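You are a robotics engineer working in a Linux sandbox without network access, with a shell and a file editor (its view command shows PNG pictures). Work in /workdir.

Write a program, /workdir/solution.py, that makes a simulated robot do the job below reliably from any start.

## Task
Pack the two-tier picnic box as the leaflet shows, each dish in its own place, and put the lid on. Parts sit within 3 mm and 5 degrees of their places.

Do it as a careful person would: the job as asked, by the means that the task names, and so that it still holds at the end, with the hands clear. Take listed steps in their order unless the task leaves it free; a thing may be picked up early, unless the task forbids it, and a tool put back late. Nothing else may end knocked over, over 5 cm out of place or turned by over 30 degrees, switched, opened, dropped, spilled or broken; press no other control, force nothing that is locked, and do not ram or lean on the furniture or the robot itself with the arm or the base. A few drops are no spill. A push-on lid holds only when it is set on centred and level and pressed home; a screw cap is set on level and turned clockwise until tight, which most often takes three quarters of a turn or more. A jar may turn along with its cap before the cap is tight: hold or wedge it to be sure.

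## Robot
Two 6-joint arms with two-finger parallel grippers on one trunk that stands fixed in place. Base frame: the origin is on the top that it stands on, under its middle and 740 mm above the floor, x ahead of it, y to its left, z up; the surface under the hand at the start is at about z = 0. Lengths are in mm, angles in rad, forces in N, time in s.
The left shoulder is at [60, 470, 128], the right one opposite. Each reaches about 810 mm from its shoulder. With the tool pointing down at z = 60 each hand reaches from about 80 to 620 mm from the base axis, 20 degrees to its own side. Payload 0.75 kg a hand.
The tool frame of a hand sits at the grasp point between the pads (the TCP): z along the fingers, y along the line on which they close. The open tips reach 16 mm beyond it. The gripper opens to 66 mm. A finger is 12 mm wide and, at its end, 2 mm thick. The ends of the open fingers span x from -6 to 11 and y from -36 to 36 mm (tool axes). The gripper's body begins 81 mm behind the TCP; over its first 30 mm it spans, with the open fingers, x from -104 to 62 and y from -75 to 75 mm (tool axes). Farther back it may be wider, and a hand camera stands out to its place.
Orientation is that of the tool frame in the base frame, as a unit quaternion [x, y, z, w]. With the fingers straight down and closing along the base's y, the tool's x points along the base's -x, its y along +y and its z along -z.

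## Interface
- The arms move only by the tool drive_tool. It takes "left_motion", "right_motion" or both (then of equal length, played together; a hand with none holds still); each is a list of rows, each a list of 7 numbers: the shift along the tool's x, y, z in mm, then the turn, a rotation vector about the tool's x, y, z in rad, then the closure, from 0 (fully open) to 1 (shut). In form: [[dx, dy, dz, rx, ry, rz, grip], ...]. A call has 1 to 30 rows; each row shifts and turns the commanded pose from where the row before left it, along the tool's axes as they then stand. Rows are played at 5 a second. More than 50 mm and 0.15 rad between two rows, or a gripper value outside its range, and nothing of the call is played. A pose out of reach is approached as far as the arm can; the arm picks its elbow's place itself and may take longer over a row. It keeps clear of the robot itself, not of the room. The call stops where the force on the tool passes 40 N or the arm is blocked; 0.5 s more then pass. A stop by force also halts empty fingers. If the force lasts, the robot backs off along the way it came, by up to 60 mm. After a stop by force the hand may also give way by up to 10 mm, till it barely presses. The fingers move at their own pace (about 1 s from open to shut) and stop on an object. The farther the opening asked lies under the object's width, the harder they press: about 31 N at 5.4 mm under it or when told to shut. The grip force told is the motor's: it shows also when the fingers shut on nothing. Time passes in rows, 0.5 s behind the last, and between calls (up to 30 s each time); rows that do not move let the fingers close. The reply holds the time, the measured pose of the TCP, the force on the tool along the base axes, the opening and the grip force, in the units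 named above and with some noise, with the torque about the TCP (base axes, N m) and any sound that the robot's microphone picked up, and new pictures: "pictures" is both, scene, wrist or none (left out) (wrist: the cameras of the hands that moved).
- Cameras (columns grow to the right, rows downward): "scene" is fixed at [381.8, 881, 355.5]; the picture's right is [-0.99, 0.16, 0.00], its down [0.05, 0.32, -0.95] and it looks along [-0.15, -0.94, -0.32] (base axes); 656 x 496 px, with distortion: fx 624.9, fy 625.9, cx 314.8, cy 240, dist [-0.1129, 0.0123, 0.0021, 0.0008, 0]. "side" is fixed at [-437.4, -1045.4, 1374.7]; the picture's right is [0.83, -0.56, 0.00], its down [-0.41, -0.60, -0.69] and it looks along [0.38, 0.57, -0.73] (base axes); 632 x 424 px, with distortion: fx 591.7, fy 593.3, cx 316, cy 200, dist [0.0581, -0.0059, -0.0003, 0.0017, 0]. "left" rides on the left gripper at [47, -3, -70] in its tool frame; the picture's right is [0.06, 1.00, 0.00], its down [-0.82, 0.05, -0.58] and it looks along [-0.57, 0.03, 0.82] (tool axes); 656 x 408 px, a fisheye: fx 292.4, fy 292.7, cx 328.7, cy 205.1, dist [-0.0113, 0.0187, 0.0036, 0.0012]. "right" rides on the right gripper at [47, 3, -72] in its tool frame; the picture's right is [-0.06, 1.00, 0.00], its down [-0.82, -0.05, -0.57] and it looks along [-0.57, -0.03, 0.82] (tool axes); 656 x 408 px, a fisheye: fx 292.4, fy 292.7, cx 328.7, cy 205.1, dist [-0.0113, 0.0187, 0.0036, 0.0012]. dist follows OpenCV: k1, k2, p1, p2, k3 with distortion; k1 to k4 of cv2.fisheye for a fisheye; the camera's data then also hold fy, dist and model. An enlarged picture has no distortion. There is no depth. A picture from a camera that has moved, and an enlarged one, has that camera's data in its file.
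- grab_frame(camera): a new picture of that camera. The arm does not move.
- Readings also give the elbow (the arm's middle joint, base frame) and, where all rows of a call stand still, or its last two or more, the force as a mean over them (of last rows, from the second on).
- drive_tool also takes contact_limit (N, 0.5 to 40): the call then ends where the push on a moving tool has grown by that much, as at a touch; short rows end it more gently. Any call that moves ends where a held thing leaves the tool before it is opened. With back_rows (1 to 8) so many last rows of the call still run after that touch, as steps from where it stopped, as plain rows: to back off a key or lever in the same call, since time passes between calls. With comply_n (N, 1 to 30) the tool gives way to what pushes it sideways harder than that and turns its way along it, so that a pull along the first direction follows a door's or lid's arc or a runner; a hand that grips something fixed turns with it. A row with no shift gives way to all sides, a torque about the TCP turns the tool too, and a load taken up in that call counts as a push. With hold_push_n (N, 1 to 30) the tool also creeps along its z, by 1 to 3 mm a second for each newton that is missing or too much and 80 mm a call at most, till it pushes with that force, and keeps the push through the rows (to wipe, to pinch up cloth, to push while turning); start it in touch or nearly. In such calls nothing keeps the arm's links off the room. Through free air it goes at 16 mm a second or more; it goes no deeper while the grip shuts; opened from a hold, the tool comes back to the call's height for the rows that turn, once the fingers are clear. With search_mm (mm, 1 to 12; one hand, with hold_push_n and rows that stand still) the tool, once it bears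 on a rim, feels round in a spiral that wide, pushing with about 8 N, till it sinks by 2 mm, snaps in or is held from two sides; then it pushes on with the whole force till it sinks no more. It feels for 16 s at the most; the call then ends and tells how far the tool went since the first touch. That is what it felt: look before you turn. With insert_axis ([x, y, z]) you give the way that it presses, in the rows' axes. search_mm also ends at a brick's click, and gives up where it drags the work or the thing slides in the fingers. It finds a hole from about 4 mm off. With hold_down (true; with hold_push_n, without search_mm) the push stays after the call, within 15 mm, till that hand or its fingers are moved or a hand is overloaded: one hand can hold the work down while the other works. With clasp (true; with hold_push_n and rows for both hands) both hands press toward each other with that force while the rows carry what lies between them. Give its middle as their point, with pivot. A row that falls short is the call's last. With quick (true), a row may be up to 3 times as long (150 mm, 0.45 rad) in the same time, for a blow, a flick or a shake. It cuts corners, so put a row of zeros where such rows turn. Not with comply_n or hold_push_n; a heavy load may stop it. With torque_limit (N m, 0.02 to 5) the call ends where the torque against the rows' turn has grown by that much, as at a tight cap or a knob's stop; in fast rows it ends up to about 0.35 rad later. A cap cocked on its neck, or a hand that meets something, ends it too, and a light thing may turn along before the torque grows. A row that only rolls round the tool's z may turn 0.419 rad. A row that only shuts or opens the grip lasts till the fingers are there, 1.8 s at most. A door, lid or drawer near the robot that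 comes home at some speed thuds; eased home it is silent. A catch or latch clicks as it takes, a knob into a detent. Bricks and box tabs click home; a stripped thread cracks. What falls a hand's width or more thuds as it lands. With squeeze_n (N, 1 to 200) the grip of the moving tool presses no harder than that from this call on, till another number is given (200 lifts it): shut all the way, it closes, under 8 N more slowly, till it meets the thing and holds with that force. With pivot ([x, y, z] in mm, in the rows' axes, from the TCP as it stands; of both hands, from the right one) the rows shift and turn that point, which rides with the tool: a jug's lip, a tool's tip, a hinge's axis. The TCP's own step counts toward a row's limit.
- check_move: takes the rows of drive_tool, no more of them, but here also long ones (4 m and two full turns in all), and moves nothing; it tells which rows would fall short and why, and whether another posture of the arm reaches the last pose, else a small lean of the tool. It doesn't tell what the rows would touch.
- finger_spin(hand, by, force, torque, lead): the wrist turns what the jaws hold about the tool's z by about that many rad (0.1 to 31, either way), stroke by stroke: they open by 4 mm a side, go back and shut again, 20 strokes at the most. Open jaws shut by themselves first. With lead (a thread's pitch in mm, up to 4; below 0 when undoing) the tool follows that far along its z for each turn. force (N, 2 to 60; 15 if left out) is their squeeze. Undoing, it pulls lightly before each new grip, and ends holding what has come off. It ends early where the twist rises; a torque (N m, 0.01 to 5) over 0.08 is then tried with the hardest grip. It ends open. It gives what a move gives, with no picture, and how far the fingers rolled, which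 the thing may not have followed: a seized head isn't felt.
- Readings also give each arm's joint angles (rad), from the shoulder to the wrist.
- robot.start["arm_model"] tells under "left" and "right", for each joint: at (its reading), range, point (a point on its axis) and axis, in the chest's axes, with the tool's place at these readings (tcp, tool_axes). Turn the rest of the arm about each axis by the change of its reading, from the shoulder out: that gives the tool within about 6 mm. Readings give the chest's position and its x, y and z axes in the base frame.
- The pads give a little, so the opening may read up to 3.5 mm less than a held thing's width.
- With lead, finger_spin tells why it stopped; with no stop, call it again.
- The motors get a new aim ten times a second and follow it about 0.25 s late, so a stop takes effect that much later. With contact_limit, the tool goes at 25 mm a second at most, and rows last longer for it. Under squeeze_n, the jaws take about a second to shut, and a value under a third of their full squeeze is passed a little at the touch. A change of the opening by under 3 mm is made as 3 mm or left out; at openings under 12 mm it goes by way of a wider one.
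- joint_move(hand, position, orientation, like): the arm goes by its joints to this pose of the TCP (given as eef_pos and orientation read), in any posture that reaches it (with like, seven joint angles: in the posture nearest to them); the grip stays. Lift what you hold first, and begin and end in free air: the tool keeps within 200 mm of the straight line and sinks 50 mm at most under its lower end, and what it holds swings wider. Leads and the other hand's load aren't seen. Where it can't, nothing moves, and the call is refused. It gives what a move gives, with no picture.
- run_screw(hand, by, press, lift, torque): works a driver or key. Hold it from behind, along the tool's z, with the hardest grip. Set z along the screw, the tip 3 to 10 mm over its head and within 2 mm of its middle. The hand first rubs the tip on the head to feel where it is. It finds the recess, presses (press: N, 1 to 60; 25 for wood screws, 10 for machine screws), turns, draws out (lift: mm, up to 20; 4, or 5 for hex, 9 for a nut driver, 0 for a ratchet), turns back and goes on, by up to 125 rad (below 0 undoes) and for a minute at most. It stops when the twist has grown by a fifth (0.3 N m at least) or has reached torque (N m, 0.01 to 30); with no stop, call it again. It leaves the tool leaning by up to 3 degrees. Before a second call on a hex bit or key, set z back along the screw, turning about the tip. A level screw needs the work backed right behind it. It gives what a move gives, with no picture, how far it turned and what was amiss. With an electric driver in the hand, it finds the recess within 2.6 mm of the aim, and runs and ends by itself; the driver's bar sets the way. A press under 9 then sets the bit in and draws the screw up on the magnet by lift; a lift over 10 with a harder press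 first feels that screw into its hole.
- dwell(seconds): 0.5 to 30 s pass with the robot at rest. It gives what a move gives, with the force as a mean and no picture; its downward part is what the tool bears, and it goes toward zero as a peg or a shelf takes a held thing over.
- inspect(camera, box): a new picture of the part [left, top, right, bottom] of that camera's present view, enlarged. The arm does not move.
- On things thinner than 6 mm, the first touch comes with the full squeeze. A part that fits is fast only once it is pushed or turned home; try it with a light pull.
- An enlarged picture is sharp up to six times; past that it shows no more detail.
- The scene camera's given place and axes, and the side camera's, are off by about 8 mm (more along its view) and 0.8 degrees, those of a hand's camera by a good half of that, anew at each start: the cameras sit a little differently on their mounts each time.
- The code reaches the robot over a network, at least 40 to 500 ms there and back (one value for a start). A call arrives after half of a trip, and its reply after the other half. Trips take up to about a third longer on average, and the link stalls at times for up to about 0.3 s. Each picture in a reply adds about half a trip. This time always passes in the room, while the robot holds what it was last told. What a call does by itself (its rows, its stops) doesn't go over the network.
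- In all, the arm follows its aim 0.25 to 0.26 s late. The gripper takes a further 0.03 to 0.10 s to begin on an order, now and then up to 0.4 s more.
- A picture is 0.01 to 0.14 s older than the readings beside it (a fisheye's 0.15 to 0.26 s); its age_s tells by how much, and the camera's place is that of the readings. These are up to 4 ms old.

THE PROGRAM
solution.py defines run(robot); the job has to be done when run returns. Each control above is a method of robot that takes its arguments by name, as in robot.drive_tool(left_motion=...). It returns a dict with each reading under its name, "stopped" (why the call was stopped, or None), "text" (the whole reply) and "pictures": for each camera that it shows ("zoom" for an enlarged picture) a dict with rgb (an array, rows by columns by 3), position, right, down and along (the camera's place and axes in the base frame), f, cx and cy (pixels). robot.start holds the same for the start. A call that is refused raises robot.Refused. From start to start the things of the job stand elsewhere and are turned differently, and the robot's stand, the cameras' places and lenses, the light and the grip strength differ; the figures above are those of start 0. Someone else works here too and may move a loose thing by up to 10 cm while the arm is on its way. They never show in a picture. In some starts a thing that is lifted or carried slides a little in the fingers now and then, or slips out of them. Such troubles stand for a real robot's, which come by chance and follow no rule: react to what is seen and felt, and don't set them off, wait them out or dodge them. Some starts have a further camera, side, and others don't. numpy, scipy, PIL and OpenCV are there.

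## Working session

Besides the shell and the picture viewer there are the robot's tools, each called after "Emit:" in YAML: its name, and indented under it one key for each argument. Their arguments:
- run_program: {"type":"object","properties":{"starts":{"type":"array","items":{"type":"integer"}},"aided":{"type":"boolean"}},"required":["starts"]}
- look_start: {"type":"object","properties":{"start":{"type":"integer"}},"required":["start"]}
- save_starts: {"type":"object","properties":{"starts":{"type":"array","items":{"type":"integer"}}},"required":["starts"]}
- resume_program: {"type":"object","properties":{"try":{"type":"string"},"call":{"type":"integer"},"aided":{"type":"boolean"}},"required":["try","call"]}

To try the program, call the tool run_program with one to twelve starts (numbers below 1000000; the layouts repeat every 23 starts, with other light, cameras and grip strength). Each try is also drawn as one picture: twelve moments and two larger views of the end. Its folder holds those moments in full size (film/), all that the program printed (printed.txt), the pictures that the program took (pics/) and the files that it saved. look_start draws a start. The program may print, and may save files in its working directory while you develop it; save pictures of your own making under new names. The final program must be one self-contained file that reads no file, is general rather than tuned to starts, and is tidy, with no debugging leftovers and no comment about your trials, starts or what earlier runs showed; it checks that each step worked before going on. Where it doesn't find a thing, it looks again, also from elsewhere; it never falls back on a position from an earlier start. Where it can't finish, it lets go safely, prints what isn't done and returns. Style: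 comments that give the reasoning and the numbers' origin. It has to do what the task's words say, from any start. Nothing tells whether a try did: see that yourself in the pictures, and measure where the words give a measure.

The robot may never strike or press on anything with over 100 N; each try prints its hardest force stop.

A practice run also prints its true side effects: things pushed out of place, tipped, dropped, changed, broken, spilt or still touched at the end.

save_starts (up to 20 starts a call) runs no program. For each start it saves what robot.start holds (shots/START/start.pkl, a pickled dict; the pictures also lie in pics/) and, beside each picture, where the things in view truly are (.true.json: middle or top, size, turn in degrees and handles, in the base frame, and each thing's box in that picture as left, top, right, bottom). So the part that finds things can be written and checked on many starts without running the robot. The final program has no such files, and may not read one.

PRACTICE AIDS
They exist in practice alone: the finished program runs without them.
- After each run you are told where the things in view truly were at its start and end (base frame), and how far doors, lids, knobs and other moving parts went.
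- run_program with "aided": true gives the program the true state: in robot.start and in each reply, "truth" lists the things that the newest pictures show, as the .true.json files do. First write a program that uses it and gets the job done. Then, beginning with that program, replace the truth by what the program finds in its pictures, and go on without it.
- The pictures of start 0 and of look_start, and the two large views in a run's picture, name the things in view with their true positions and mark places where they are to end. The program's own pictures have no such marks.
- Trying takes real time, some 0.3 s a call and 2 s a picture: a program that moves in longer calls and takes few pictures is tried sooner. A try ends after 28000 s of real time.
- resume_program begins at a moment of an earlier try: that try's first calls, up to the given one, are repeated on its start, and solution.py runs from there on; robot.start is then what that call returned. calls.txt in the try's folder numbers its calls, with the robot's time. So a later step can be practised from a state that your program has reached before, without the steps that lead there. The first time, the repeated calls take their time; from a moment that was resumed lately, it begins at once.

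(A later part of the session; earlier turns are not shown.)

```bash
cd /workdir && cat src/80_pack.py | head -380
```

```text
# ---------------------------------------------------------------------------
# Packing
# ---------------------------------------------------------------------------

BOX_AHEAD = (340, 0)    # about where the bottom tier stands, in front of the robot
# Where the hand cameras hover to survey the table, for each arm. The first
# ones cover where the things usually wait; the others are for looking again.
SURVEY = {"right": [(185, 0), (135, -280), (290, -340), (370, -260), (300, -470), (240, -140), (90, -110), (420, -380)],
          "left": [(360, 290), (150, 260), (240, 140), (410, 190), (350, 450), (70, 200)]}
# Heading (toward the other arm), distance, dip and lean of the views of a spot. The first is from
# straight above, with the fingers out of the way; the others are for looking again.
SURVEY_VIEWS = [(0, 340, 90, -15), (50, 270, 75, -5), (-30, 270, 70, 0)]
# Further to the right in the box than this, the left arm cannot get its fingers down.
LEFT_ARM_UP_TO = 40
# The hand's leans while it rolls a barrel: as far either way as keeps its body off the table.
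ROLLING_LEANS = np.linspace(-25, 45, 7) * DEG
UPRIGHT = np.cos(25 * DEG)      # a divider that leans further than this has fallen
# How far a dish may be seen from its place, in mm, at the first and at the last try. Of the 3 mm
# allowed, the cameras' error takes up to 1; packing may be lenient in the end, since a check follows.
WHEN_PACKING, WHEN_CHECKING, ANYWHERE_NEAR = (1.5, 4), (2, 2.7), (5, 12)


class Packer:
    """What is known of the table, and the steps of the job."""

    def __init__(self, robot):
        self.arms = self.left, self.right = Arm(robot, "left"), Arm(robot, "right")
        self.kinds = {self.left: [BARREL, ROLL, LID],
                      self.right: [LONG_GOLD, SHORT_GOLD, GREEN, POTATO, CARROT, BLACK_BEAN, GREEN_BEAN, RED]}
        self.tier, self.box = BLACK, flat(*BOX_AHEAD, 0, -np.pi / 2)     # the top tier and its pose
        self.first_box = self.box       # where the bottom tier stood before it was touched
        self.packed = []    # (kind, pose in the top tier's frame)
        self.loose = []     # (kind, pose), as last seen
        self.stock = []     # the same, as first seen
        self.grasps = 0
        self.top = BLACK.top
        self.to_pack = [kind for kinds in self.kinds.values() for kind in kinds for _ in range(kind.number)]

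    def other(self, arm):
        return self.left if arm is self.right else self.right

    @property
    def rim(self):
        return self.box[2, 3] + self.tier.top

    @property
    def safe_height(self):
        """Where an empty hand clears everything, by 25 mm."""
        return max(self.top, RED.top) + 16 + 25

    def in_box(self, T):
        return np.all(np.abs(apply(inv(self.box), T[:3, 3])[:2]) < np.array(INNER) / 2)

    def park_pose(self, arm):
        return shift(230, arm.sign * 400, 280) @ hand(0)

    def park(self, arm):
        if apart(arm.tool, self.park_pose(arm)) > 40:
            arm.travel(self.park_pose(arm), self.safe_height)

    # -- looking --------------------------------------------------------------

    def calibrate(self):
        """Find the bottom tier and, by it, the errors of both arms."""
        for arm in self.arms:
            arm.synchronise(self.park_pose(arm))
        for _ in range(3):
            sightings = []
            for arm in self.arms:
                sightings += sight_tier(arm, self.box)
                self.park(arm)
            # Four views leave an arm's twelve errors doubly determined.
            while all(sum(each is arm for each, *_ in sightings) >= 4 for arm in self.arms):
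                box, errors, disagreement = solve_calibration(self.arms, sightings)
                note("calibrated", twist(box)[[0, 1, 5]], len(sightings), round(disagreement.max(), 1))  #D
                if disagreement.max() < 4:
                    self.box = self.first_box = box
                    for arm in self.arms:
                        arm.offsets, arm.mount = errors[arm]
                    return
                del sightings[disagreement.argmax()]
            if sightings:
                self.box = levelled(sightings[-1][2].pose, 0)
        raise Trouble("the black tier is not to be seen well enough")

    def take_stock(self):
        """Note where the things wait; each is an obstacle while another is taken."""
        for arm in self.arms:
            self.look_for(arm, self.kinds[arm])
        self.stock = list(self.loose)
        for kind, T in self.loose: note("  seen", kind.name, against_truth(self, kind, T))  #D

    def look_for(self, arm, kinds, first=()):
        """Survey the table, beginning with the given spots, until no thing of these kinds is missing."""
        for sight, spot in [*product(SURVEY_VIEWS, first), *product(SURVEY_VIEWS, SURVEY[arm.side])]:
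            if any(map(self.missing, kinds)):
                with suppress(Trouble):     # some views are out of reach
                    self.survey(arm, kinds, spot, sight)

    def hover(self, arm, spot, heading, distance, dip, lean):
        """A view of the table round a spot."""
        self.park(self.other(arm))
        T = aim_camera((*spot, 0), -arm.sign * heading * DEG, distance, dip * DEG, lean * DEG)
        arm.travel(arm.within_reach(raised(T, self.safe_height)), self.safe_height)
        if np.all(arm.gains == 1):
            arm.gains = arm.look().grey_gains()
        return arm.look()

    def survey(self, arm, kinds, spot, sight):
        """Note the things of these kinds that show on the table round a spot."""
        view = self.hover(arm, spot, *sight)
        view.cover(apply(self.box, self.tier.corners()))
        for kind in filter(self.missing, kinds):
            if kind is SHORT_GOLD and self.missing(LONG_GOLD):
                continue    # a part of the long divider would pass for it
            fits = find(view, kind, kind.level, np.add(spot, (30, 0)), 220, count=kind.number + 2)
            for found in sorted(fits, key=lambda found: -found.share):
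                if self.missing(kind) and all(apart(found.pose, T) > 30 for _, T in self.loose):
                    self.loose.append((kind, found.pose))

    def missing(self, kind):
        return self.to_pack.count(kind) > sum(k is kind for k, _ in self.loose)

    def forget(self, kind, T):
        self.loose = [(k, S) for k, S in self.loose if k is not kind or (kind.number > 1 and apart(S, T) > 25)]

    def remember(self, kind, T):
        self.forget(kind, T)
        self.loose.append((kind, T))

    def refit_box(self, view):
        """The top tier's pose as this view has it."""
        found = fit([view], self.tier.edges, self.box, (3, 3, 1, 0.004, 0.004, 0.02))
        note("    box", found.count, round(found.share, 2), off(self.box, found.pose))  #D
        if found.count < 8 or found.share < 0.5:    # a held cup can hide most of the rim
            raise Trouble(f"the {self.tier.name} is not where it was")
        return found.pose

    def sight(self, arm, kind, guess):
        """The pose of a thing that should be below the open hand, at about the guess."""
        view = arm.look()
        if self.in_box(guess) and not kind.is_cover:
            self.box = self.refit_box(view)
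            self.tier.hide_in(view, self.box)
        found = kind.locate(view, guess)
        if found is None:
            raise Trouble("it is not where it was")
        note("    sight", found.count, round(found.share, 2), against_truth(self, kind, found.pose))  #D
        return found.pose

    def look_into_box(self, arm, aside):
        """A view of the box from above, in which it is found again even if someone has moved it."""
        self.park(self.other(arm))
        T = aim_camera((*self.box[:2, 3], self.rim), -arm.sign * 55 * DEG, 245, 65 * DEG, 6 * DEG)
        arm.travel(arm.within_reach(shift(y=arm.sign * aside) @ T), self.safe_height)
        view = arm.look()
        for found in find(view, self.tier, self.box[2, 3], self.box[:2, 3], 120, count=1):
            note("    box from above", found.count, round(found.share, 2), off(self.box, self.tier.like(found.pose, self.box)))  #D
            if apart(found.pose, self.box) > 20:
                self.first_box = self.tier.like(levelled(found.pose, 0), self.box)
            self.box = self.tier.like(found.pose, self.box)
        return view

    def is_stray(self, kind, T):
        """Whether a thing has room at T in the box; if not, walls or packed things have passed for it."""
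        core = apply(T, np.insert(patch(0, 0, *0.6 * kind.corners()[-1, :2], (10, 10)), 2, 0, 1))
        return (all(self.in_box(shift(*point)) for point in core)
                and all(gaps_to(core, self.box @ S, k.body).min() > 0 for k, S in self.packed))

    def seek(self, arm, kind, place, last):
        """The pose of an unpacked thing of this kind; last, if given, is where one was lost from sight."""
        fallen = None
        if last is not None:
            self.forget(kind, last)
            fallen = self.find_fallen(arm, Fallen(kind), last) if isinstance(kind, Divider) else None
            if fallen is not None and fallen.share > Fallen.sure_share:
                return fallen.pose
            # The fingers hide the box's ends in the first views, so each hand then looks at the end on its side.
            for aside, eye in product((0, 55), (arm, self.other(arm))):
                view = self.look_into_box(eye, aside)
                level = self.box[2, 3] + max(place[2, 3], self.tier.floor)
                self.tier.hide_in(view, self.box)
                for found in find(view, kind, level, self.box[:2, 3], 90, count=8):
                    if self.is_stray(kind, found.pose):
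                        return found.pose
        self.look_for(arm, [kind], [] if last is None else [last[:2, 3] - (30, 0)])
        known = [T for k, T in self.loose if k is kind]
        if known:
            return min(known, key=lambda T: apart(T, self.box))
        if fallen is None:
            raise Trouble("it is not to be seen")
        return fallen.pose      # a poor fit will do, since the divider stands nowhere

    # -- taking and leaving -----------------------------------------------------

    def site(self, kind, T):
        around = [(self.tier, self.box)] + [(k, self.box @ S) for k, S in self.packed]
        around += [(k, S) for k, S in self.loose if k is not kind or apart(S, T) > 25]
        lift = self.rim + 10 - T[2, 3] if self.in_box(T) else 40
        return Site(T, around, lift, self.first_box[0, 3] + LEAFLET_BEHIND)

    def choose(self, arm, kind, where, goal):
        """An arm and its plan for carrying a thing, or None. The other arm steps in where this one cannot."""
        for each in arm, self.other(arm):
            with suppress(Trouble):
                return each, plan_carry(each, kind, self.site(kind, where), self.site(kind, goal))
        return None

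    def draw_from_wall(self, kind, T):
        """Draw a dish that has dropped against a wall to where it has more room."""
        ways = np.array([spin(angle)[:3, 0] for angle in np.arange(0, 360, 15) * DEG])
        room = np.min([gaps_to(T[:3, 3] + 12 * ways, S, k.body) for k, S in self.site(kind, T).around], 0)
        self.drag(kind, T[:3, 3] + (0, 0, kind.top), 18 * ways[room.argmax()])

    def approach(self, arm, kind, where, goal):
        """Bring an open hand over a thing, looking again until it is where the hand expects it."""
        for _ in range(3):
            option = self.choose(arm, kind, where, goal)
            if option is None:
                if isinstance(kind, Dish) and self.in_box(where):
                    self.draw_from_wall(kind, where)
                raise Trouble("neither arm had a grasp that takes it to its place")
            arm, plan = option
            self.park(self.other(arm))
            if arm.closure:
                arm.grip(66)
            note("  plan", kind.name, arm.side[0].upper(), round(plan.cost, 1), plan.dbg, round(yaw_of(plan.start) / DEG), round(yaw_of(plan.goal) / DEG))  #D
            arm.travel(shift(z=plan.lifts[0]) @ plan.start @ plan.grasp, self.safe_height)
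            where = self.sight(arm, kind, plan.start)
            if not self.in_box(where):
                self.forget(kind, plan.start)
                self.remember(kind, where)
            if apart(where, plan.start) < 6 and kind.angle_between(where, plan.start) < 6 * DEG:
                plan.start = where
                if isinstance(kind, Dish) and apart(where, goal) < 5 and kind.angle_between(where, goal) < 10 * DEG:
                    plan.goal, plan.openings[1], plan.is_nudge = kind.like(goal, where), plan.openings[0], True
                return arm, plan
        raise Trouble("it does not stay put")

    def take(self, arm, kind, plan):
        """Grasp the thing below the hand and lift it clear."""
        grasp = plan.start @ plan.grasp
        self.grasps += 1
        arm.grip(plan.openings[0])
        arm.settle(shift(z=plan.lifts[0]) @ grasp, 1.6, 6)
        arm.move(grasp, pace=8)
        arm.settle(grasp, 1.3, 1.6)
        note("    at grasp", np.round(arm.miss(grasp), 2))  #D
        if max(arm.miss(grasp)) > 4:
            raise Trouble("the fingers met something on their way round it")
        arm.grip(0, kind.squeeze)
        note("    width", arm.width, arm.reply[arm.side + "_gripper_force"])  #D
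        if not arm.holds(kind):
            raise Trouble("the fingers did not close on it")
        # The fingers centre the thing between them, but leave it as it stood otherwise.
        held = inv(arm.tool) @ plan.start
        held[1, 3] = inv(plan.grasp)[1, 3]
        arm.held, plan.grasp = held, inv(held)
        # The lid may lie with a corner under the arm's plate; it is drawn out before it rises.
        foot = arm.points[0] * (1, 1, 0)
        under = FOOT_PLATE + 5 - gaps_to(foot, plan.start, kind.body)
        if kind is LID and under > 0:
            plan.start = shift(*(1.3 * under * unit(plan.start[:3, 3] - foot))) @ plan.start
            self.put(arm, shift(z=1) @ plan.start, pace=4, free=False)
        arm.move(shift(z=4 if plan.is_nudge else plan.lifts[0]) @ arm.tool, pace=8)

    def carry_height(self, kind):
        """Where a held thing clears everything, even if it has swung by 0.4 rad in the fingers."""
        return max(self.top, RED.top) + 6 + 0.4 * kind.corners()[:, 0].max()

    def bring(self, arm, kind, T):
        """Carry the held thing to the pose T, over everything in between."""
        below = arm.tool[2, 3] - (arm.tool @ arm.held)[2, 3]
        arm.travel(T @ inv(arm.held), self.carry_height(kind) + below, pace=25)

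    def put(self, arm, *poses, **options):
        """Move the held thing along straight lines through these poses."""
        arm.move(*(T @ inv(arm.held) for T in poses), **options)

    def let_go(self, arm, opening, lift):
        """Open the fingers, draw them straight up, and open them fully."""
        arm.grip(opening)
        arm.held = None
        arm.move(arm.within_reach(shift(z=lift) @ arm.tool), pace=8)
        arm.grip(66)

    def back_off(self, arm, kind, plan):
        """Free the hand after a trouble; returns where to look for the thing."""
        last = plan.start
        if arm.held is not None:
            try:
                if arm.still_holds(kind):
                    # The hand goes back to where it took it, which also undoes a swing.
                    arm.held = inv(plan.grasp)
                    self.bring(arm, kind, shift(z=plan.lifts[0]) @ plan.start)
                    self.aim(arm, kind, shift(z=plan.lifts[0]) @ plan.start)
                    self.put(arm, shift(z=-1.5) @ plan.start, pace=5, free=False)
            except Trouble:
                # There is no way back: it goes straight down, until a touch stops the arm.
                with suppress(Trouble):
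                    if arm.still_holds(kind):
                        self.put(arm, levelled(arm.tool @ arm.held, 0), pace=5, free=False, contact_limit=6)
            last = arm.tool @ arm.held
        for _ in range(3):      # fingers that are wedged may be stopped at first
            with suppress(Trouble):
                self.let_go(arm, max(arm.width + 2, min(plan.openings)), max(self.safe_height - arm.tool[2, 3], 0))
                return last
        raise Trouble(f"the {arm.side} hand does not come free")

    def drag(self, kind, spot, way):
        """Press the shut fingers lightly on a spot on a thing's top, and draw it along this way."""
        tips = hand(0) @ shift(-PAD_X, 0, -FINGER_SECTIONS[0, 0])
        options = [(*self.site(kind, shift(*spot)).best_turn(arm, SPOT, tips, 6), arm) for arm in self.arms]
        _, T, _, arm = min(options, key=lambda option: option[0])
        note("    drag", arm.side, spot.round(), way.round(), [np.round(o[0], 1) for o in options])  #D
        if T is None:
            return
        self.park(self.other(arm))
        self.grasps += 1
        try:
            arm.travel(shift(z=60) @ T @ tips, self.safe_height)
            arm.grip(0, Dish.squeeze)
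            arm.move(shift(z=8) @ T @ tips, pace=8)
            arm.settle(shift(z=8) @ T @ tips, 1.3, 1.3)
            # The arm gives by about 1 mm a newton, so held back by 2.5 mm it does not dent soft food.
            for depth in np.arange(0, 14, 1.5):
                pressing = shift(z=-depth) @ T @ tips
                arm.move(pressing, pace=3, free=False)
                note("      press", depth, (arm.tool - pressing)[:3, 3])  #D
                if arm.tool[2, 3] - pressing[2, 3] > 2.5:
                    break
            arm.move(shift(*way[:2]) @ pressing, pace=3, free=False)
            note("      dragged", (arm.tool - shift(*way[:2]) @ pressing)[:3, 3])  #D
        finally:
            arm.move(arm.within_reach(raised(arm.tool, self.safe_height)), pace=8)
            arm.grip(66)

    # -- dishes -----------------------------------------------------------------

    def set_dish(self, arm, kind, plan):
        """Set the held dish down; returns where it is seen to stand."""
        place, lift = inv(self.box) @ plan.goal, plan.lifts[1]
        if not plan.is_nudge:
            self.bring(arm, kind, shift(z=lift) @ plan.goal)
        if not arm.holds(kind):
            raise Trouble("it has left the fingers")
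        view = arm.look()
        # The fingers hide nothing of what is between them.
        found = fit([view.uncovered()], kind.held_edges, arm.tool @ arm.held, kind.play)
        note("    in hand", found.count, round(found.share, 2), off(arm.tool @ arm.held, found.pose), against_truth(self, kind, found.pose))  #D
        arm.held = inv(arm.tool) @ found.pose
        if self.in_box(plan.goal):
            view.cover(apply(found.pose, kind.corners()))
            self.box = self.refit_box(view)
        goal = self.box @ place @ inv(arm.held)
        if not plan.is_nudge:
            arm.settle(shift(z=lift) @ goal, 1.6, 5)
        arm.move(shift(z=3) @ goal, pace=6)
        arm.settle(shift(z=3) @ goal, 1, 2)
        arm.move(shift(z=-1.5) @ goal, pace=2, free=False)
        note("    down", off(self.box @ place, arm.tool @ arm.held))  #D
        self.let_go(arm, plan.openings[1], lift)
        return self.sight(arm, kind, self.box @ place)

    # -- a barrel that has fallen on its side -------------------------------------

    def tilt_of(self, arm, T):
        """How the barrel at T is tilted, as a rotation vector in the base frame, or None if it stands straight.

        It looks alike from all four sides, but only its underside is flat; on the others it rests askew.
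        """
        T = BARREL.like(T, spin(-arm.sign * 30 * DEG))
        end_on = aim_camera(apply(T, (0, 0, BARREL.axis)), yaw_of(T), 200, 52 * DEG)
        arm.travel(arm.within_reach(end_on), self.safe_height)
        view, found = arm.look_closely(apply(T, BARREL.corners())), Fit(T, 0, 0, None)
        for slack in (5, 2):
            found = fit([view], BARREL.band_edges, found.pose, (20, 20, 0.7, 0.3, 0.1, 0.3), slack)
        note("    tilt", found.count, round(found.share, 2), off(T, found.pose), against_truth(self, BARREL, found.pose))  #D
        tilt = np.cross((0, 0, 1), found.pose[:3, 2])
```

```bash
cd /workdir && cat src/80_pack.py | tail -n +381; cat src/90_run.py
```

```text
        # Upright it reads about 1 degree, otherwise 7 or more.
        return tilt if found.share > 0.7 and np.linalg.norm(tilt) > 4.5 * DEG else None

    def rolling_spot(self, arm):
        """A barrel's pose on the emptied tray, or where the red tier stood, in which this arm can roll it."""
        def room(T):
            tools = [T @ BARREL.end_grasp(lean) for lean in ROLLING_LEANS[::3]]
            postures = [arm.joints_for(tool) for tool in tools]
            # The wrist has to stay bent: through the straight it would flip round.
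            if any(q is None or q[4] < 0.4 for q in postures):
                return -np.inf
            return min(self.site(BARREL, T).clearances(tools, 66)[0].min(), 25) - 10 * np.ptp(postures, 0).max()

        vacated = [T[:3, 3] for kind, T in self.stock if kind in (BARREL, ROLL, RED) and kind in self.kinds[arm]]
        middle = np.mean(vacated, 0) if vacated else (self.box[0, 3], arm.sign * 280, 0)
        return max((flat(*middle, turn) for turn in np.arange(0, 360, 10) * DEG), key=room)

    def roll_barrel(self, arm, T, leans):
        """Take the barrel at T by its ends, and turn it with the hand's lean, past the corner on which it tips."""
        tools = [T @ BARREL.end_grasp(lean) for lean in leans]
        with suppress(Trouble):     # the look that follows tells how it went
            arm.travel(shift(z=50) @ tools[0], self.safe_height)
            arm.move(tools[0], pace=8)
            arm.settle(tools[0], 1.3, 1.6)
            arm.grip(0, BARREL.squeeze)
            note("    ends", arm.width, np.round(arm.miss(tools[0]), 1))  #D
            arm.move(*(shift(z=7) @ tool for tool in tools), pace=15)
            arm.move(tools[-1], pace=3, free=False)
        self.let_go(arm, 66, 50)

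    def roll_upright(self, arm, where):
        """Take a barrel out and roll it, side by side, onto its underside; returns where it then lies."""
        spot, way = self.rolling_spot(arm), 0
        for _ in range(7):
            where = self.move_to_place(arm, BARREL, inv(self.box) @ spot, where, ANYWHERE_NEAR)
            tilt = self.tilt_of(arm, where)
            if tilt is None:
                return where
            # It leans toward the shorter way round. Keeping to one way gets there in any case.
            way = way or (1 if tilt @ spot[:3, 0] > 0 else -1)
            self.roll_barrel(arm, BARREL.like(where, spot), ROLLING_LEANS[::way])
        raise Trouble("a rice barrel does not come to lie on its underside")

    # -- a divider that has fallen on its face -------------------------------------

    def find_fallen(self, arm, kind, last):
        """Its best fit near where it was lost, on the table, the rack or the box; None if it does not lie there."""
        fits = []
        for sight in SURVEY_VIEWS[:2]:
            if any(found.share > kind.sure_share for found in fits):
                break
            wide = self.hover(arm, last[:2, 3] - (30, 0), *sight)
            for guesses in filter(None, (kind.guesses(wide, height, last[:2, 3]) for height in (12, self.rim - 10))):
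                # Enlarged, its known outline tells its height and its slope as well.
                view = arm.look_closely(apply(guesses[0], 1.15 * kind.corners()))
                for T in guesses:
                    found = fit([view], kind.edges, T, (10, 6, 10, 0.15, 0.1, 0.1), slack=6)
                    note("    fallen?", found.count, round(found.share, 2), apply(found.pose, (0, 0, 19)).round(), round(found.pose[2, 2], 1))  #D
                    if kind.accepts(found) and abs(found.pose[2, 2]) < UPRIGHT:
                        found.pose = kind.right_way_up(view, found.pose, last)
                        fits.append(found)
        return max(fits, key=lambda found: found.count, default=None)

    def plan_pickup(self, kind, T):
        """An arm and its plan for holding a fallen divider out to the other hand, or None."""
        options = []
        for arm, end, heading in product(self.arms, (1, -1), (0, np.pi)):
            start = T if T[2, 1] * arm.sign > 0 else T @ spin(np.pi)
            grasp = kind.edge_grasp(arm.sign, end, heading)
            # The hands meet in a V, each slanting in from its own side, well over the box.
            meeting = pose((self.box[0, 3] - 50, 0, self.rim + 90), (arm.sign * np.pi / 4, 0, 0))
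            site, tools = self.site(kind, start), [start @ grasp, meeting @ grasp]
            gaps, will_do = site.clearances(tools[:1], kind.width)
            if will_do[0] and all(arm.joints_for(tool) is not None for tool in tools):
                # Held by its +x end, it leaves the other hand more room.
                cost = 12 * np.exp(-gaps[0] / 4) + sum((arm.roll(tool) / 1.5) ** 2 for tool in tools) - end
                opening = kind.width + np.clip(gaps[0], 8, 18)
                options.append((arm, Plan(cost, grasp, start, meeting, [opening], [site.lift])))
        note("    options", [(a.side, round(p.cost, 1)) for a, p in options])  #D
        options.sort(key=lambda option: option[1].cost)
        return next(((arm, plan) for arm, plan in options if not arm.meets_body(plan.start @ plan.grasp)), None)

    def hand_over(self, giver, kind, grasp):
        """Have the other hand take the divider that this one holds out."""
        arm, offered = self.other(giver), giver.tool @ giver.held
        try:
            arm.travel(offered @ shift(z=50) @ grasp, self.safe_height)
            found = kind.locate(arm.look(), offered)
            if found is None:
                raise Trouble("it does not lie in the fingers as it should")
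            note("    offered", found.count, round(found.share, 2), off(offered, found.pose))  #D
            arm.grip(30)
            arm.move(found.pose @ grasp, pace=8)
            arm.settle(found.pose @ grasp, 1.3, 1.6)
            arm.grip(0, kind.squeeze)
            if not arm.holds(kind):
                raise Trouble("the fingers did not close on it")
            arm.held, giver.held = inv(grasp), None
        finally:
            empty = arm if arm.held is None else giver
            empty.grip(66)
            empty.move(empty.within_reach(empty.tool @ shift(z=-50)))
            self.park(empty)

    def stand_up(self, kind, T, goal):
        """Take a fallen divider by its edges and pass it over; returns the arm that then holds it, and its plan."""
        fallen = Fallen(kind)
        option = self.plan_pickup(fallen, T)
        if option is None:
            # Drawn out lengthwise from between its neighbours, it has an end free.
            for way in (1, -1):
                if self.plan_pickup(fallen, T @ shift(x=40 * way)) is not None:
                    self.drag(fallen, apply(T, (-20 * way, 0, kind.top / 2)) + (0, 0, 2), 45 * way * T[:3, 0])
                    break
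            raise Trouble("it lay where neither hand could take it")
        giver, pickup = option
        arm = self.other(giver)
        slot = next((S for k, S in self.stock if k is kind), goal)      # where it is left if it does not go home
        plan = plan_carry(arm, kind, self.site(kind, slot), self.site(kind, goal))
        self.park(arm)
        try:
            giver.travel(pickup.start @ pickup.grasp @ shift(z=-40), self.safe_height)
            pickup.start = self.sight(giver, fallen, pickup.start)
            self.take(giver, fallen, pickup)
            self.bring(giver, fallen, pickup.goal)
            self.hand_over(giver, kind, plan.grasp)
        except Trouble:
            self.back_off(giver, fallen, pickup)
            raise
        return arm, plan

    # -- parts that fit closely ---------------------------------------------------

    def post(self, eye, kind):
        """Set the idle hand's camera where it sees the box past the other hand, and measure the box.

        The camera then stays still, so its errors drop out of what it tells of a part against the box.
        """
        heading = -(110 if kind.is_cover else 45) * eye.sign
        # With this lean the box shows above the camera's own fingers.
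        T = aim_camera((*self.box[:2, 3], self.rim + 10), heading * DEG, 330, 42 * DEG, 36 * DEG)
        if apart(eye.tool, T) > 20:
            eye.travel(T, self.safe_height)
        self.box = self.refit_box(self.close_view(eye))

    def close_view(self, eye, above=70):
        """An enlarged picture of the box's rim and of what is up to so far above it."""
        corners = apply(self.box, self.tier.corners())[1::2]
        view = eye.look_closely(np.vstack([corners - (0, 0, 15), corners + (0, 0, above)]))
        self.other(eye).hide_in(view)
        return view

    def watch(self, arm, kind):
        """Have the other hand's camera tell how the part lies in the fingers; returns its pose."""
        guess = arm.tool @ arm.held
        view = self.close_view(self.other(arm), max(guess[2, 3] + kind.top + 15 - self.rim, 70))
        found = fit([view], kind.edges, guess, kind.play, slack=8)
        if found.share < 0.75:
            # It may have swung about the line on which the fingers close.
            swung = [arm.tool @ pose(turn=(0, swing * DEG, 0)) @ arm.held for swing in (-24, -16, -8, 8, 16, 24)]
            found = max([found] + [fit([view], kind.edges, T, kind.play, slack=8) for T in swung],
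                        key=lambda found: found.count)
        note("    watch", found.count, round(found.share, 2), "vs guess", off(guess, found.pose), "in box", off(self.box, found.pose), against_truth(self, kind, found.pose))  #D
        if found.count < 30 or found.share < 0.4 or kind.angle_between(found.pose, guess) > 14 * DEG:
            raise Trouble("it does not lie in the fingers as it should")
        arm.held = inv(arm.tool) @ found.pose
        return found.pose

    def aim(self, arm, kind, T, pace=4):
        """Move the held part to T, and correct that until all its corners are there."""
        self.put(arm, T, pace=pace)
        arm.settle(T @ inv(arm.held), 1.4, 2, apply(arm.held, kind.corners()[::2]))

    def enter_divider(self, arm, kind, place):
        """Lower the held divider into its slots; returns whether it went home."""
        at_rim = shift(z=self.tier.top - self.tier.floor) @ place
        self.bring(arm, kind, raised(self.box @ place, self.carry_height(kind)))
        self.post(self.other(arm), kind)
        self.watch(arm, kind)
        self.put(arm, shift(z=14) @ self.box @ at_rim, pace=10)
        self.watch(arm, kind)
        # It is only 1 mm shorter than the room for it. So its far end dips in
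        # first, 4 mm short of the wall, and slides up to that; then the near end fits.
        at_rim, slope = self.box @ at_rim, pose(turn=(0, 12 / kind.length, 0))
        self.aim(arm, kind, at_rim @ shift(x=-4, z=10) @ slope)
        self.aim(arm, kind, at_rim @ shift(x=-4, z=1) @ slope)
        self.put(arm, at_rim @ shift(x=1.2, z=1) @ slope, at_rim @ shift(x=1.2, z=-7), pace=1.5, free=False)
        if kind.highest_corner(self.watch(arm, kind), at_rim) > -2:
            return False
        # If an end rubs, it swings and wedges. Short strokes show that before much force builds up.
        for height in (28, 17, 7, -3):
            self.put(arm, shift(z=height) @ self.box @ place, pace=3, free=False)
            note("    down", off(self.box @ place, arm.tool @ arm.held), arm.reply[arm.side + "_wrist_force"])  #D
            if kind.highest_corner(arm.tool @ arm.held, self.box @ place) > height + 6.5:
                return False
        if kind is SHORT_GOLD:
            # The empty tier is light and has given way to the dividers; it is drawn back.
            self.aim(arm, kind, self.first_box @ place)
        return True

    def enter_cover(self, arm, kind, place):
        """Lower the red tier or the lid into the rim below; returns whether it went home."""
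        # It waits to one side while the box is measured, since it hides the rim afterwards.
        self.bring(arm, kind, shift(y=arm.sign * 140) @ raised(self.box @ place, self.carry_height(kind)))
        self.post(self.other(arm), kind)
        goal = self.box @ place
        for T in raised(goal, self.carry_height(kind)), shift(z=FOOT + 12) @ goal:
            self.put(arm, T, pace=20)
            self.watch(arm, kind)
        # Its foot has a chamfer of 2 mm, which guides it from there.
        self.aim(arm, kind, shift(z=FOOT + 4) @ goal)
        for radius in (0, 1.5, 1.5):    # should a side stick on the chamfer, a small circle rubs it in
            circling = [spin(angle)[:3, 0] * radius for angle in np.arange(5) * 90 * DEG if radius]
            self.put(arm, *(shift(x, y, -3) @ goal for x, y, _ in circling + [(0, 0, 0)]), pace=2, free=False)
            note("    down", off(goal, arm.tool @ arm.held), arm.reply[arm.side + "_wrist_force"])  #D
            if kind.highest_corner(self.watch(arm, kind), goal) < FOOT - 2:
                return True
        return False

    def set_part(self, arm, kind, plan):
        """Seat the held divider, tier or lid; returns where it is seen to lie."""
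        place = inv(self.box) @ plan.goal
        enter = self.enter_cover if kind.is_cover else self.enter_divider
        if not any(enter(arm, kind, place) for _ in range(5)):
            raise Trouble("it does not go home")
        guess = arm.tool @ arm.held
        self.let_go(arm, kind.width + 10, 60)
        views, doubt = [self.close_view(self.other(arm))], kind.play
        if not kind.is_cover:
            # From the side alone its height cannot be told from its distance, so both
            # cameras look. Lengthwise the walls leave it no choice.
            views.append(arm.look())
            self.box = self.refit_box(views[0])
            views[1].pose = self.box @ inv(self.refit_box(views[1])) @ views[1].pose
            guess, doubt = self.box @ place, (0.05, 3, 4, 0.02, 0.04, 0.02)
        found = fit(views, kind.edges, guess, doubt)
        note("    seen", found.count, round(found.share, 2), off(self.box @ place, found.pose), against_truth(self, kind, found.pose))  #D
        if found.count < 30 or found.share < 0.4:
            raise Trouble("it is not where it was put")
        return found.pose

    # -- the job --------------------------------------------------------------------

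    def is_home(self, kind, T, place, tolerance):
        """Whether a thing at T is in its place; the tolerance is that of a dish, in mm."""
        goal = self.box @ place
        if isinstance(kind, Dish):
            return apart(T, goal) < tolerance and kind.angle_between(T, goal) < 3 * DEG
        # A part that has gone down cannot be off sideways: the box has given way instead.
        return apart(T, goal) < 4 and kind.highest_corner(T, goal) < 3

    def move_to_place(self, preferred, kind, place, where, tolerances):
        """Take a thing to its place in the top tier's frame, trying again after any trouble."""
        last, aim = None, place
        for tolerance in np.linspace(*tolerances, 10):
            arm, plan = preferred, None
            try:
                where = self.seek(arm, kind, place, last) if where is None else where
                if where[2, 2] < UPRIGHT:
                    arm, plan = self.stand_up(kind, where, self.box @ place)
                else:
                    arm, plan = self.approach(arm, kind, where, self.box @ aim)
                    if isinstance(kind, Dish) and self.is_home(kind, plan.start, place, tolerance):
                        return plan.start
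                    self.take(arm, kind, plan)
                    self.forget(kind, plan.start)
                where = (self.set_dish if isinstance(kind, Dish) else self.set_part)(arm, kind, plan)
                note("  result", off(self.box @ place, kind.like(where, self.box @ place)))  #D
                if self.is_home(kind, where, place, tolerance):
                    return where
                if isinstance(kind, Dish):
                    # A miss is part scatter, part the arm's error at this place, so the next try aims off by half.
                    miss = (inv(self.box) @ where - aim)[:2, 3]
                    aim = shift(*np.clip(-0.5 * miss, -1, 1)) @ place
            except Trouble as trouble:
                print(f"{kind.name}: {trouble}")
                note("  TROUBLE", trouble)  #D
                last, where = where if plan is None else self.back_off(arm, kind, plan), None
        raise Trouble(f"the {kind.name} is not in its place")

    def placer(self, kind, place):
        """The arm that can set this thing in this place."""
        return self.left if kind in self.kinds[self.left] and place[0, 3] < LEFT_ARM_UP_TO else self.right

    def pack(self, kind, place):
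        """Pack one thing."""
        TAG[0] = kind.name  #D
        arm, where = self.placer(kind, place), None
        if kind not in self.kinds[arm]:
            # The other arm fetches it and leaves it in the middle of its row, which is still empty.
            where = self.move_to_place(self.other(arm), kind, shift(x=-place[0, 3]) @ place, None, ANYWHERE_NEAR)
        where = self.move_to_place(arm, kind, place, where, WHEN_PACKING)
        self.to_pack.remove(kind)
        self.packed.append((kind, place))
        if kind is RED:
            self.tier, self.packed = RED, []
            self.box = RED.like(levelled(where, BLACK.top - FOOT), self.box)
        self.top = max(self.top, where[2, 3] + kind.corners()[:, 2].max())
        save_state(self, f"{kind.name} {self.to_pack.count(kind)}")  #D

    def check_dish(self, kind, place):
        """Have the hand that would take a packed dish look at it closely, and put it right if need be."""
        arm, where = self.placer(kind, place), self.box @ place
        self.packed = [entry for entry in self.packed if entry[1] is not place]
        self.to_pack.append(kind)
        if kind is BARREL:
            where = self.move_to_place(arm, kind, place, where, ANYWHERE_NEAR)
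            if self.tilt_of(arm, where) is not None:
                where = self.roll_upright(arm, where)
        self.move_to_place(arm, kind, place, where, WHEN_CHECKING)
        self.to_pack.remove(kind)
        self.packed.append((kind, place))

    def check_dishes(self):
        """Go over the dishes before they are covered, until a round leaves all of them untouched."""
        TAG[0] = "check"  #D
        for _ in range(4):
            grasps = self.grasps
            for kind, place in [entry for entry in self.packed if isinstance(entry[0], Dish)]:
                self.check_dish(kind, place)
            if self.grasps == grasps:
                break
        save_state(self, f"checked {len(self.to_pack)}")  #D


# The leaflet's steps: each tier's contents and what then covers them. A thing has its
# x, y and turn in its tier's frame, in which x runs to the robot's right and y away from it.
LEAFLET = [([(LONG_GOLD, 0, 0, 0), (SHORT_GOLD, 0, 0, 90), (POTATO, -47.5, 37.5, 0), (CARROT, 47.5, 37.5, 0),
             (BLACK_BEAN, -47.5, -37.5, 0), (GREEN_BEAN, 47.5, -37.5, 0)], RED),
           ([(GREEN, 0, 0, 0), (BARREL, 58, -37.5, 90), (BARREL, 0, -37.5, 90), (BARREL, -58, -37.5, 90),
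             (ROLL, 66, 37.5, 0), (ROLL, 22, 37.5, 0), (ROLL, -22, 37.5, 0), (ROLL, -66, 37.5, 0)], LID)]


def run(robot):
    packer = Packer(robot)
    packer.start0 = robot.start; PACKER[:] = [packer]  #D
    try:
        packer.calibrate()
        packer.take_stock()
        save_state(packer, "ready")  #D
        for contents, cover in LEAFLET:
            for kind, x, y, turn in contents:
                packer.pack(kind, flat(x, y, packer.tier.floor, turn * DEG))
            packer.check_dishes()
            packer.pack(cover, shift(z=packer.tier.top - FOOT))
        print("The box is packed and its lid is on.")
    except Trouble as trouble:
        print(f"Not done: {trouble}. Still to pack: {', '.join(kind.name for kind in packer.to_pack)}.")
    for arm in packer.arms:
        with suppress(Trouble):
            packer.park(arm)
```

```bash
cd /workdir && cat dev/rec.py dev/e15.py build.sh final.sh; cat dev/t64.py dev/margins.py; ls shots | head -30; ls shots/0 shots/0/pics 2>/dev/null; head -c 1500 shots/0/pics/*scene.true.json
```

```text
import pickle, time, os, traceback
np.set_printoptions(suppress=True,linewidth=220,precision=1,legacy='1.25')
class Rec:
    """dev: logs calls"""
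    def __init__(s,robot):
        s._r=robot;s.start=robot.start;s.Refused=robot.Refused;s.log=[];s.n=0
        s.note(robot.start);ROBOT[:]=[s]
    def note(s,r):
        s.last_truth=r.get('truth') or getattr(s,'last_truth',None)
    def __getattr__(s,name):
        def f(**k):
            r=getattr(s._r,name)(**k);s.n+=1;s.note(r)
            s.log.append((s.n,name,k,{a:b for a,b in r.items() if a not in('pictures','arm_model')}))
            return r
        return f
VIEWS=[];TAG=[''];ROBOT=[];NOTES=[]
def note(*a):
    line=f"[{ROBOT[0].n},v{len(VIEWS)-1}] "+' '.join(str(x) for x in a);NOTES.append(line)
    with open('notes.txt','a') as f: f.write(line+'\n')
def off(A,B):
    t=twist(inv(A)@B);return np.r_[t[:3],t[3:]/DEG].round(1)
def true_pose(P,kind,T):
    best=None
    for t in ROBOT[0].last_truth or []:
        if t['name']==kind.name or(kind is LID and 'lid' in t['name']):
            G=P.first_box@inv(flat(340,0,0,-np.pi/2))@flat(*t['centre'][:2],t['centre'][2]-t['size'][2]/2 if kind is not BARREL else t['centre'][2]-15.5,(t['yaw']+(90 if kind is BARREL else 0))*DEG)
            if best is None or apart(G,T)<apart(best[0],T): best=(G,t)
    return best
def against_truth(P,kind,T):
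    b=true_pose(P,kind,T)
    if b is None: return T[:3,3].round(0)
    return 'err'+str(np.r_[T[:3,3]-b[0][:3,3],0 if kind.is_round else wrap(yaw_of(T)-yaw_of(b[0]),np.pi)/DEG].round(1))+(f" tilt {b[1].get('tilt')}" if b[1].get('tilt') else '')
_view_of=Arm.view_of
def _logged_view_of(arm,picture):
    view=_view_of(arm,picture)
    if not hasattr(arm,'last_view'): return view
    p=dict(picture);p['rgb']=cv2.imencode('.png',p['rgb'])[1]
    view.index=len(VIEWS)
    VIEWS.append(dict(tag=TAG[0],side=arm.side,picture=p,pose=view.pose,q=view.q,stated=view.stated,tool=view.tool,width=arm.width,call=arm.robot.n,truth=arm.robot.last_truth,offsets=arm.offsets,mount=arm.mount,gains=arm.gains,held=arm.held,box=PACKER[0].box if PACKER else None))
    return view
Arm.view_of=_logged_view_of
PACKER=[];STATES={};BLANK=None
def snap(arm,tag,box=None):
    TAG[0]=tag
    return arm.view_of(arm.robot.grab_frame(camera=arm.side)['pictures'][arm.side] if box is None else arm.robot.inspect(camera=arm.side,box=[int(b) for b in box])['pictures']['zoom'])
def zoom(arm,tag,point,half):
    v=snap(arm,tag+'/wide');u=v.pixels(point);u=np.clip(u,half,[655-half,407-half])
    return snap(arm,tag,[u[0]-half,u[1]-half,u[0]+half,u[1]+half])
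ALLK={k.name:k for k in(BLACK,RED,LONG_GOLD,SHORT_GOLD,GREEN,POTATO,CARROT,BLACK_BEAN,GREEN_BEAN,ROLL,BARREL,LID)}
def save_state(P,label):
    enc=lambda L:[(k.name,T) for k,T in L]
    STATES[label]=dict(n=ROBOT[0].n,start={**P.start0,'pictures':{s:{**P.start0['pictures'][s],'rgb':BLANK} for s in('left','right')}},arms={a.side:{k:v for k,v in a.__dict__.items() if k in('offsets','mount','gains','closure','held','direction','drift','command')} for a in(P.left,P.right)},
        packer={k:v for k,v in P.__dict__.items() if isinstance(v,(np.ndarray,float,int))},tier=P.tier.name,packed=enc(P.packed),loose=enc(P.loose),to_pack=[k.name for k in P.to_pack])
    STATES[label]=pickle.loads(pickle.dumps(STATES[label]));note('STATE',label,ROBOT[0].n)
def load_state(robot,run,label):
    S=pickle.load(open(f'/workdir/runs/{run}/log.pkl','rb'))['states'][label];now=robot.start
    S['start'].setdefault('pictures',{s:dict(next(v['picture'] for v in pickle.load(open(f'/workdir/runs/{run}/log.pkl','rb'))['views'] if v['side']==s)) for s in('left','right')})
    for p in S['start']['pictures'].values(): p['rgb']=np.zeros((408,656,3),np.uint8)
    robot.start=S['start'];P=Packer(robot);P.start0=S['start'];robot.n=S['n']
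    for a in(P.left,P.right):
        a.__dict__.update(S['arms'][a.side]);a.take_in(now);a.look()
    P.__dict__.update(S['packer']);P.tier=ALLK[S['tier']];P.packed=[(ALLK[k],T) for k,T in S['packed']];P.loose=[(ALLK[k],T) for k,T in S['loose']]
    A=pickle.load(open(f'/workdir/runs/{run}/log.pkl','rb'))['states'];P.stock=[(ALLK[k],T) for k,T in A.get('ready',S)['loose']];STATES['ready']=A.get('ready',S)
    P.to_pack=[ALLK[k] for k in S['to_pack']];PACKER[:]=[P];STATES['from']=S;return P
def new_packer(robot):
    P=Packer(robot);P.start0=robot.start;PACKER[:]=[P];return P
def dump(robot,**more):
    st={k:v for k,v in robot.start.items() if k!='pictures'}
    pickle.dump(dict(views=VIEWS,log=robot.log,start=st,states=STATES,**more),open('log.pkl','wb'))
real_run=run
def run(robot):
    robot=Rec(robot)
    try: body(robot)
    except Exception: note(traceback.format_exc());print(traceback.format_exc()[-600:])
    finally: dump(robot)
def body(robot): real_run(robot)
#!/bin/sh
cd /workdir
cat src/[1-9]*.py "$@" > solution.py && python3 -m py_compile solution.py && wc -l solution.py
#!/bin/sh
cd /workdir
cat src/[1-9]*.py | grep -v '#D$' > solution.py && python3 -m py_compile solution.py && wc -l solution.py && python3 dev/lint.py
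exec(open('dev/lib.py').read())
from multiprocessing import Pool
PL=[(k,x,y,BLACK) for k,x,y,_ in LEAFLET[0][0][2:]]+[(k,x,y,RED) for k,x,y,_ in LEAFLET[1][0][1:]]
def truebox(tr,red):
    g=[t for t in tr if t['name'] in(('red tier','green divider') if red else('long gold divider','short gold divider'))]
    if not g: return None
    c=np.mean([t['centre'][:2] for t in g],0);y=np.mean([wrap((t['yaw']+(90 if 'short' in t['name'] else 0)+90)*DEG,np.pi) for t in g])
    return flat(*c,46*red,y-np.pi/2)
def cases(r):
    D=load(r);out=[];last={}
    for v in D['views']:
        if v['tag']=='check' and v['picture'].get('model')=='fisheye' and v['held'] is None:
            red=v['box'][2,3]>20;tip=apply(inv(v['box']),v['tool'][:3,3])
            i=min((i for i,p in enumerate(PL) if (p[3] is RED)==red),key=lambda i:np.hypot(tip[0]-PL[i][1],tip[1]-PL[i][2]))
            if np.hypot(tip[0]-PL[i][1],tip[1]-PL[i][2])<22: last[i]=v
    for i,v in last.items():
        kind,x,y,tier=PL[i];B=truebox(v['truth'],tier is RED)
        c=[apply(inv(B),t['centre']) for t in v['truth'] if t['name']==kind.name]
        if not c: continue
        c=min(c,key=lambda c:np.hypot(c[0]-x,c[1]-y))
        if np.hypot(c[0]-x,c[1]-y)<8: out.append((r,i,D,v,c))
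    return out
def measure(D,v,i):
    kind,x,y,tier=PL[i];w=mk(D,v);box=fit([w],tier.edges,v['box'],(3,3,1,.004,.004,.02)).pose;tier.hide_in(w,box)
    f=kind.locate(w,box@flat(x,y,tier.floor,90*DEG*(kind is BARREL)))
    return w,box,f
def one(r):
    out=[]
    for r,i,D,v,c in cases(r):
        w,box,f=measure(D,v,i)
        if f: out.append((r,i,apply(inv(box),f.pose[:3,3])-(PL[i][1],PL[i][2],PL[i][3].floor),c[:2]-PL[i][1:3],apply(inv(box),w.pose[:3,3])-(PL[i][1],PL[i][2],0),f.count))
    return out
RUNS=[d.split('/')[-1] for p in sys.argv[1].split(',') for d in sorted(glob.glob(f'/workdir/runs/{p}*'))]
if __name__=='__main__':
    R=sum(Pool(6).map(one,RUNS),[])
    for i,p in enumerate(PL):
        m=np.array([r[2] for r in R if r[1]==i]);t=np.array([r[3] for r in R if r[1]==i]);e=np.array([r[4] for r in R if r[1]==i])
        print(f'{p[0].name[:10]:10} {p[1]:5} n{len(m)} meas',m.mean(0).round(1),'true',t.mean(0).round(1),t.std(0).round(1),'m-t',(m[:,:2]-t).mean(0).round(1),(m[:,:2]-t).std(0).round(1),'eye',e.mean(0).round(0),e.std(0).round(0)[:2],'maxtrue',np.hypot(*t.T).max().round(1))
import sys,glob,re,collections,numpy as np
S=collections.defaultdict(list)
for p in sys.argv[1].split(','):
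  for d in sorted(glob.glob(f'/workdir/runs/{p}*')):
    kind='?';nb=0
    for l in open(d+'/notes.txt'):
        b=l.split('] ',1)[-1].strip()
        m=re.match(r'plan (.*?) [LR] ',b)
        if m: kind=m[1]
        m=re.match(r'(sight|watch|seen|box from above|box|offered|tilt) (\d+) ([\d.]+)',b)
        if m: S[m[1],('red' if kind in('rice barrel','sushi roll','lid','green divider') else 'black') if m[1][:3]=='box' else kind].append((int(m[2]),float(m[3])))
for k in sorted(S):
    a=np.array(S[k]);print(k,len(a),'count',np.sort(a[:,0])[:5].astype(int),'share',np.sort(a[:,1])[:6])
0
1
10
11
12
13
14
15
16
17
18
19
2
20
21
22
3
4
5
6
7
8
9
shots/0:
pics
start.pkl

shots/0/pics:
000_left.json
000_left.png
000_left.true.json
000_right.json
000_right.png
000_right.true.json
000_scene.json
000_scene.png
000_scene.true.json
000_side.json
000_side.png
000_side.true.json
{"time_s": 0.0, "things": [{"name": "red tier", "centre": [366.0, -277.0, 29.0], "size": [196.0, 156.0, 58.0], "yaw": -76.0, "tilt": 0, "foot_top_z": [0.0, 58.0], "box": [181, 185, 288, 242]}, {"name": "black lid", "centre": [63.0, 236.0, 21.0], "size": [196.0, 156.0, 42.0], "yaw": -79.0, "tilt": 0, "foot_top_z": [0.0, 42.0], "box": [401, 290, 586, 388]}, {"name": "long gold divider", "centre": [145.0, -9.0, 25.0], "size": [185.0, 4.0, 38.0], "yaw": -109.0, "tilt": 0, "foot_top_z": [6.0, 44.0], "box": [373, 229, 385, 292]}, {"name": "short gold divider", "centre": [183.0, -22.0, 25.0], "size": [145.0, 4.0, 38.0], "yaw": -109.0, "tilt": 0, "foot_top_z": [6.0, 44.0], "box": [348, 231, 361, 285]}, {"name": "green divider", "centre": [107.0, 4.0, 25.0], "size": [185.0, 4.0, 38.0], "yaw": -109.0, "tilt": 0, "foot_top_z": [6.0, 44.0], "box": [402, 230, 409, 293]}, {"name": "black bean cup", "centre": [200.0, -158.0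, 17.0], "size": [52.0, 52.0, 34.0], "yaw": 83.0, "tilt": 0, "foot_top_z": [0.0, 34.0], "box": [314, 224, 343, 248]}, {"name": "green bean cup", "centre": [166.0, -318.0, 17.0], "size": [52.0, 52.0, 34.0], "yaw": 89.0, "tilt": 0, "foot_top_z": [0.0, 34.0], "box": [318, 201, 344, 221]}, {"name": "potato salad cup", "centre": [132.0, -236.0, 17.0], "size": [52.0, 52.0, 34.0], "yaw": 77.0, "tilt": 0, "foot_top_z": [0.0, 34.0], "box": [342, 211, 370, 233]}, {"name": "carrot salad cup", "centre": [220.0, -440.0, 17.0], "size": [52.0, 52.0, 34.0], "yaw": 90.0, "tilt": 0, "foot_
```

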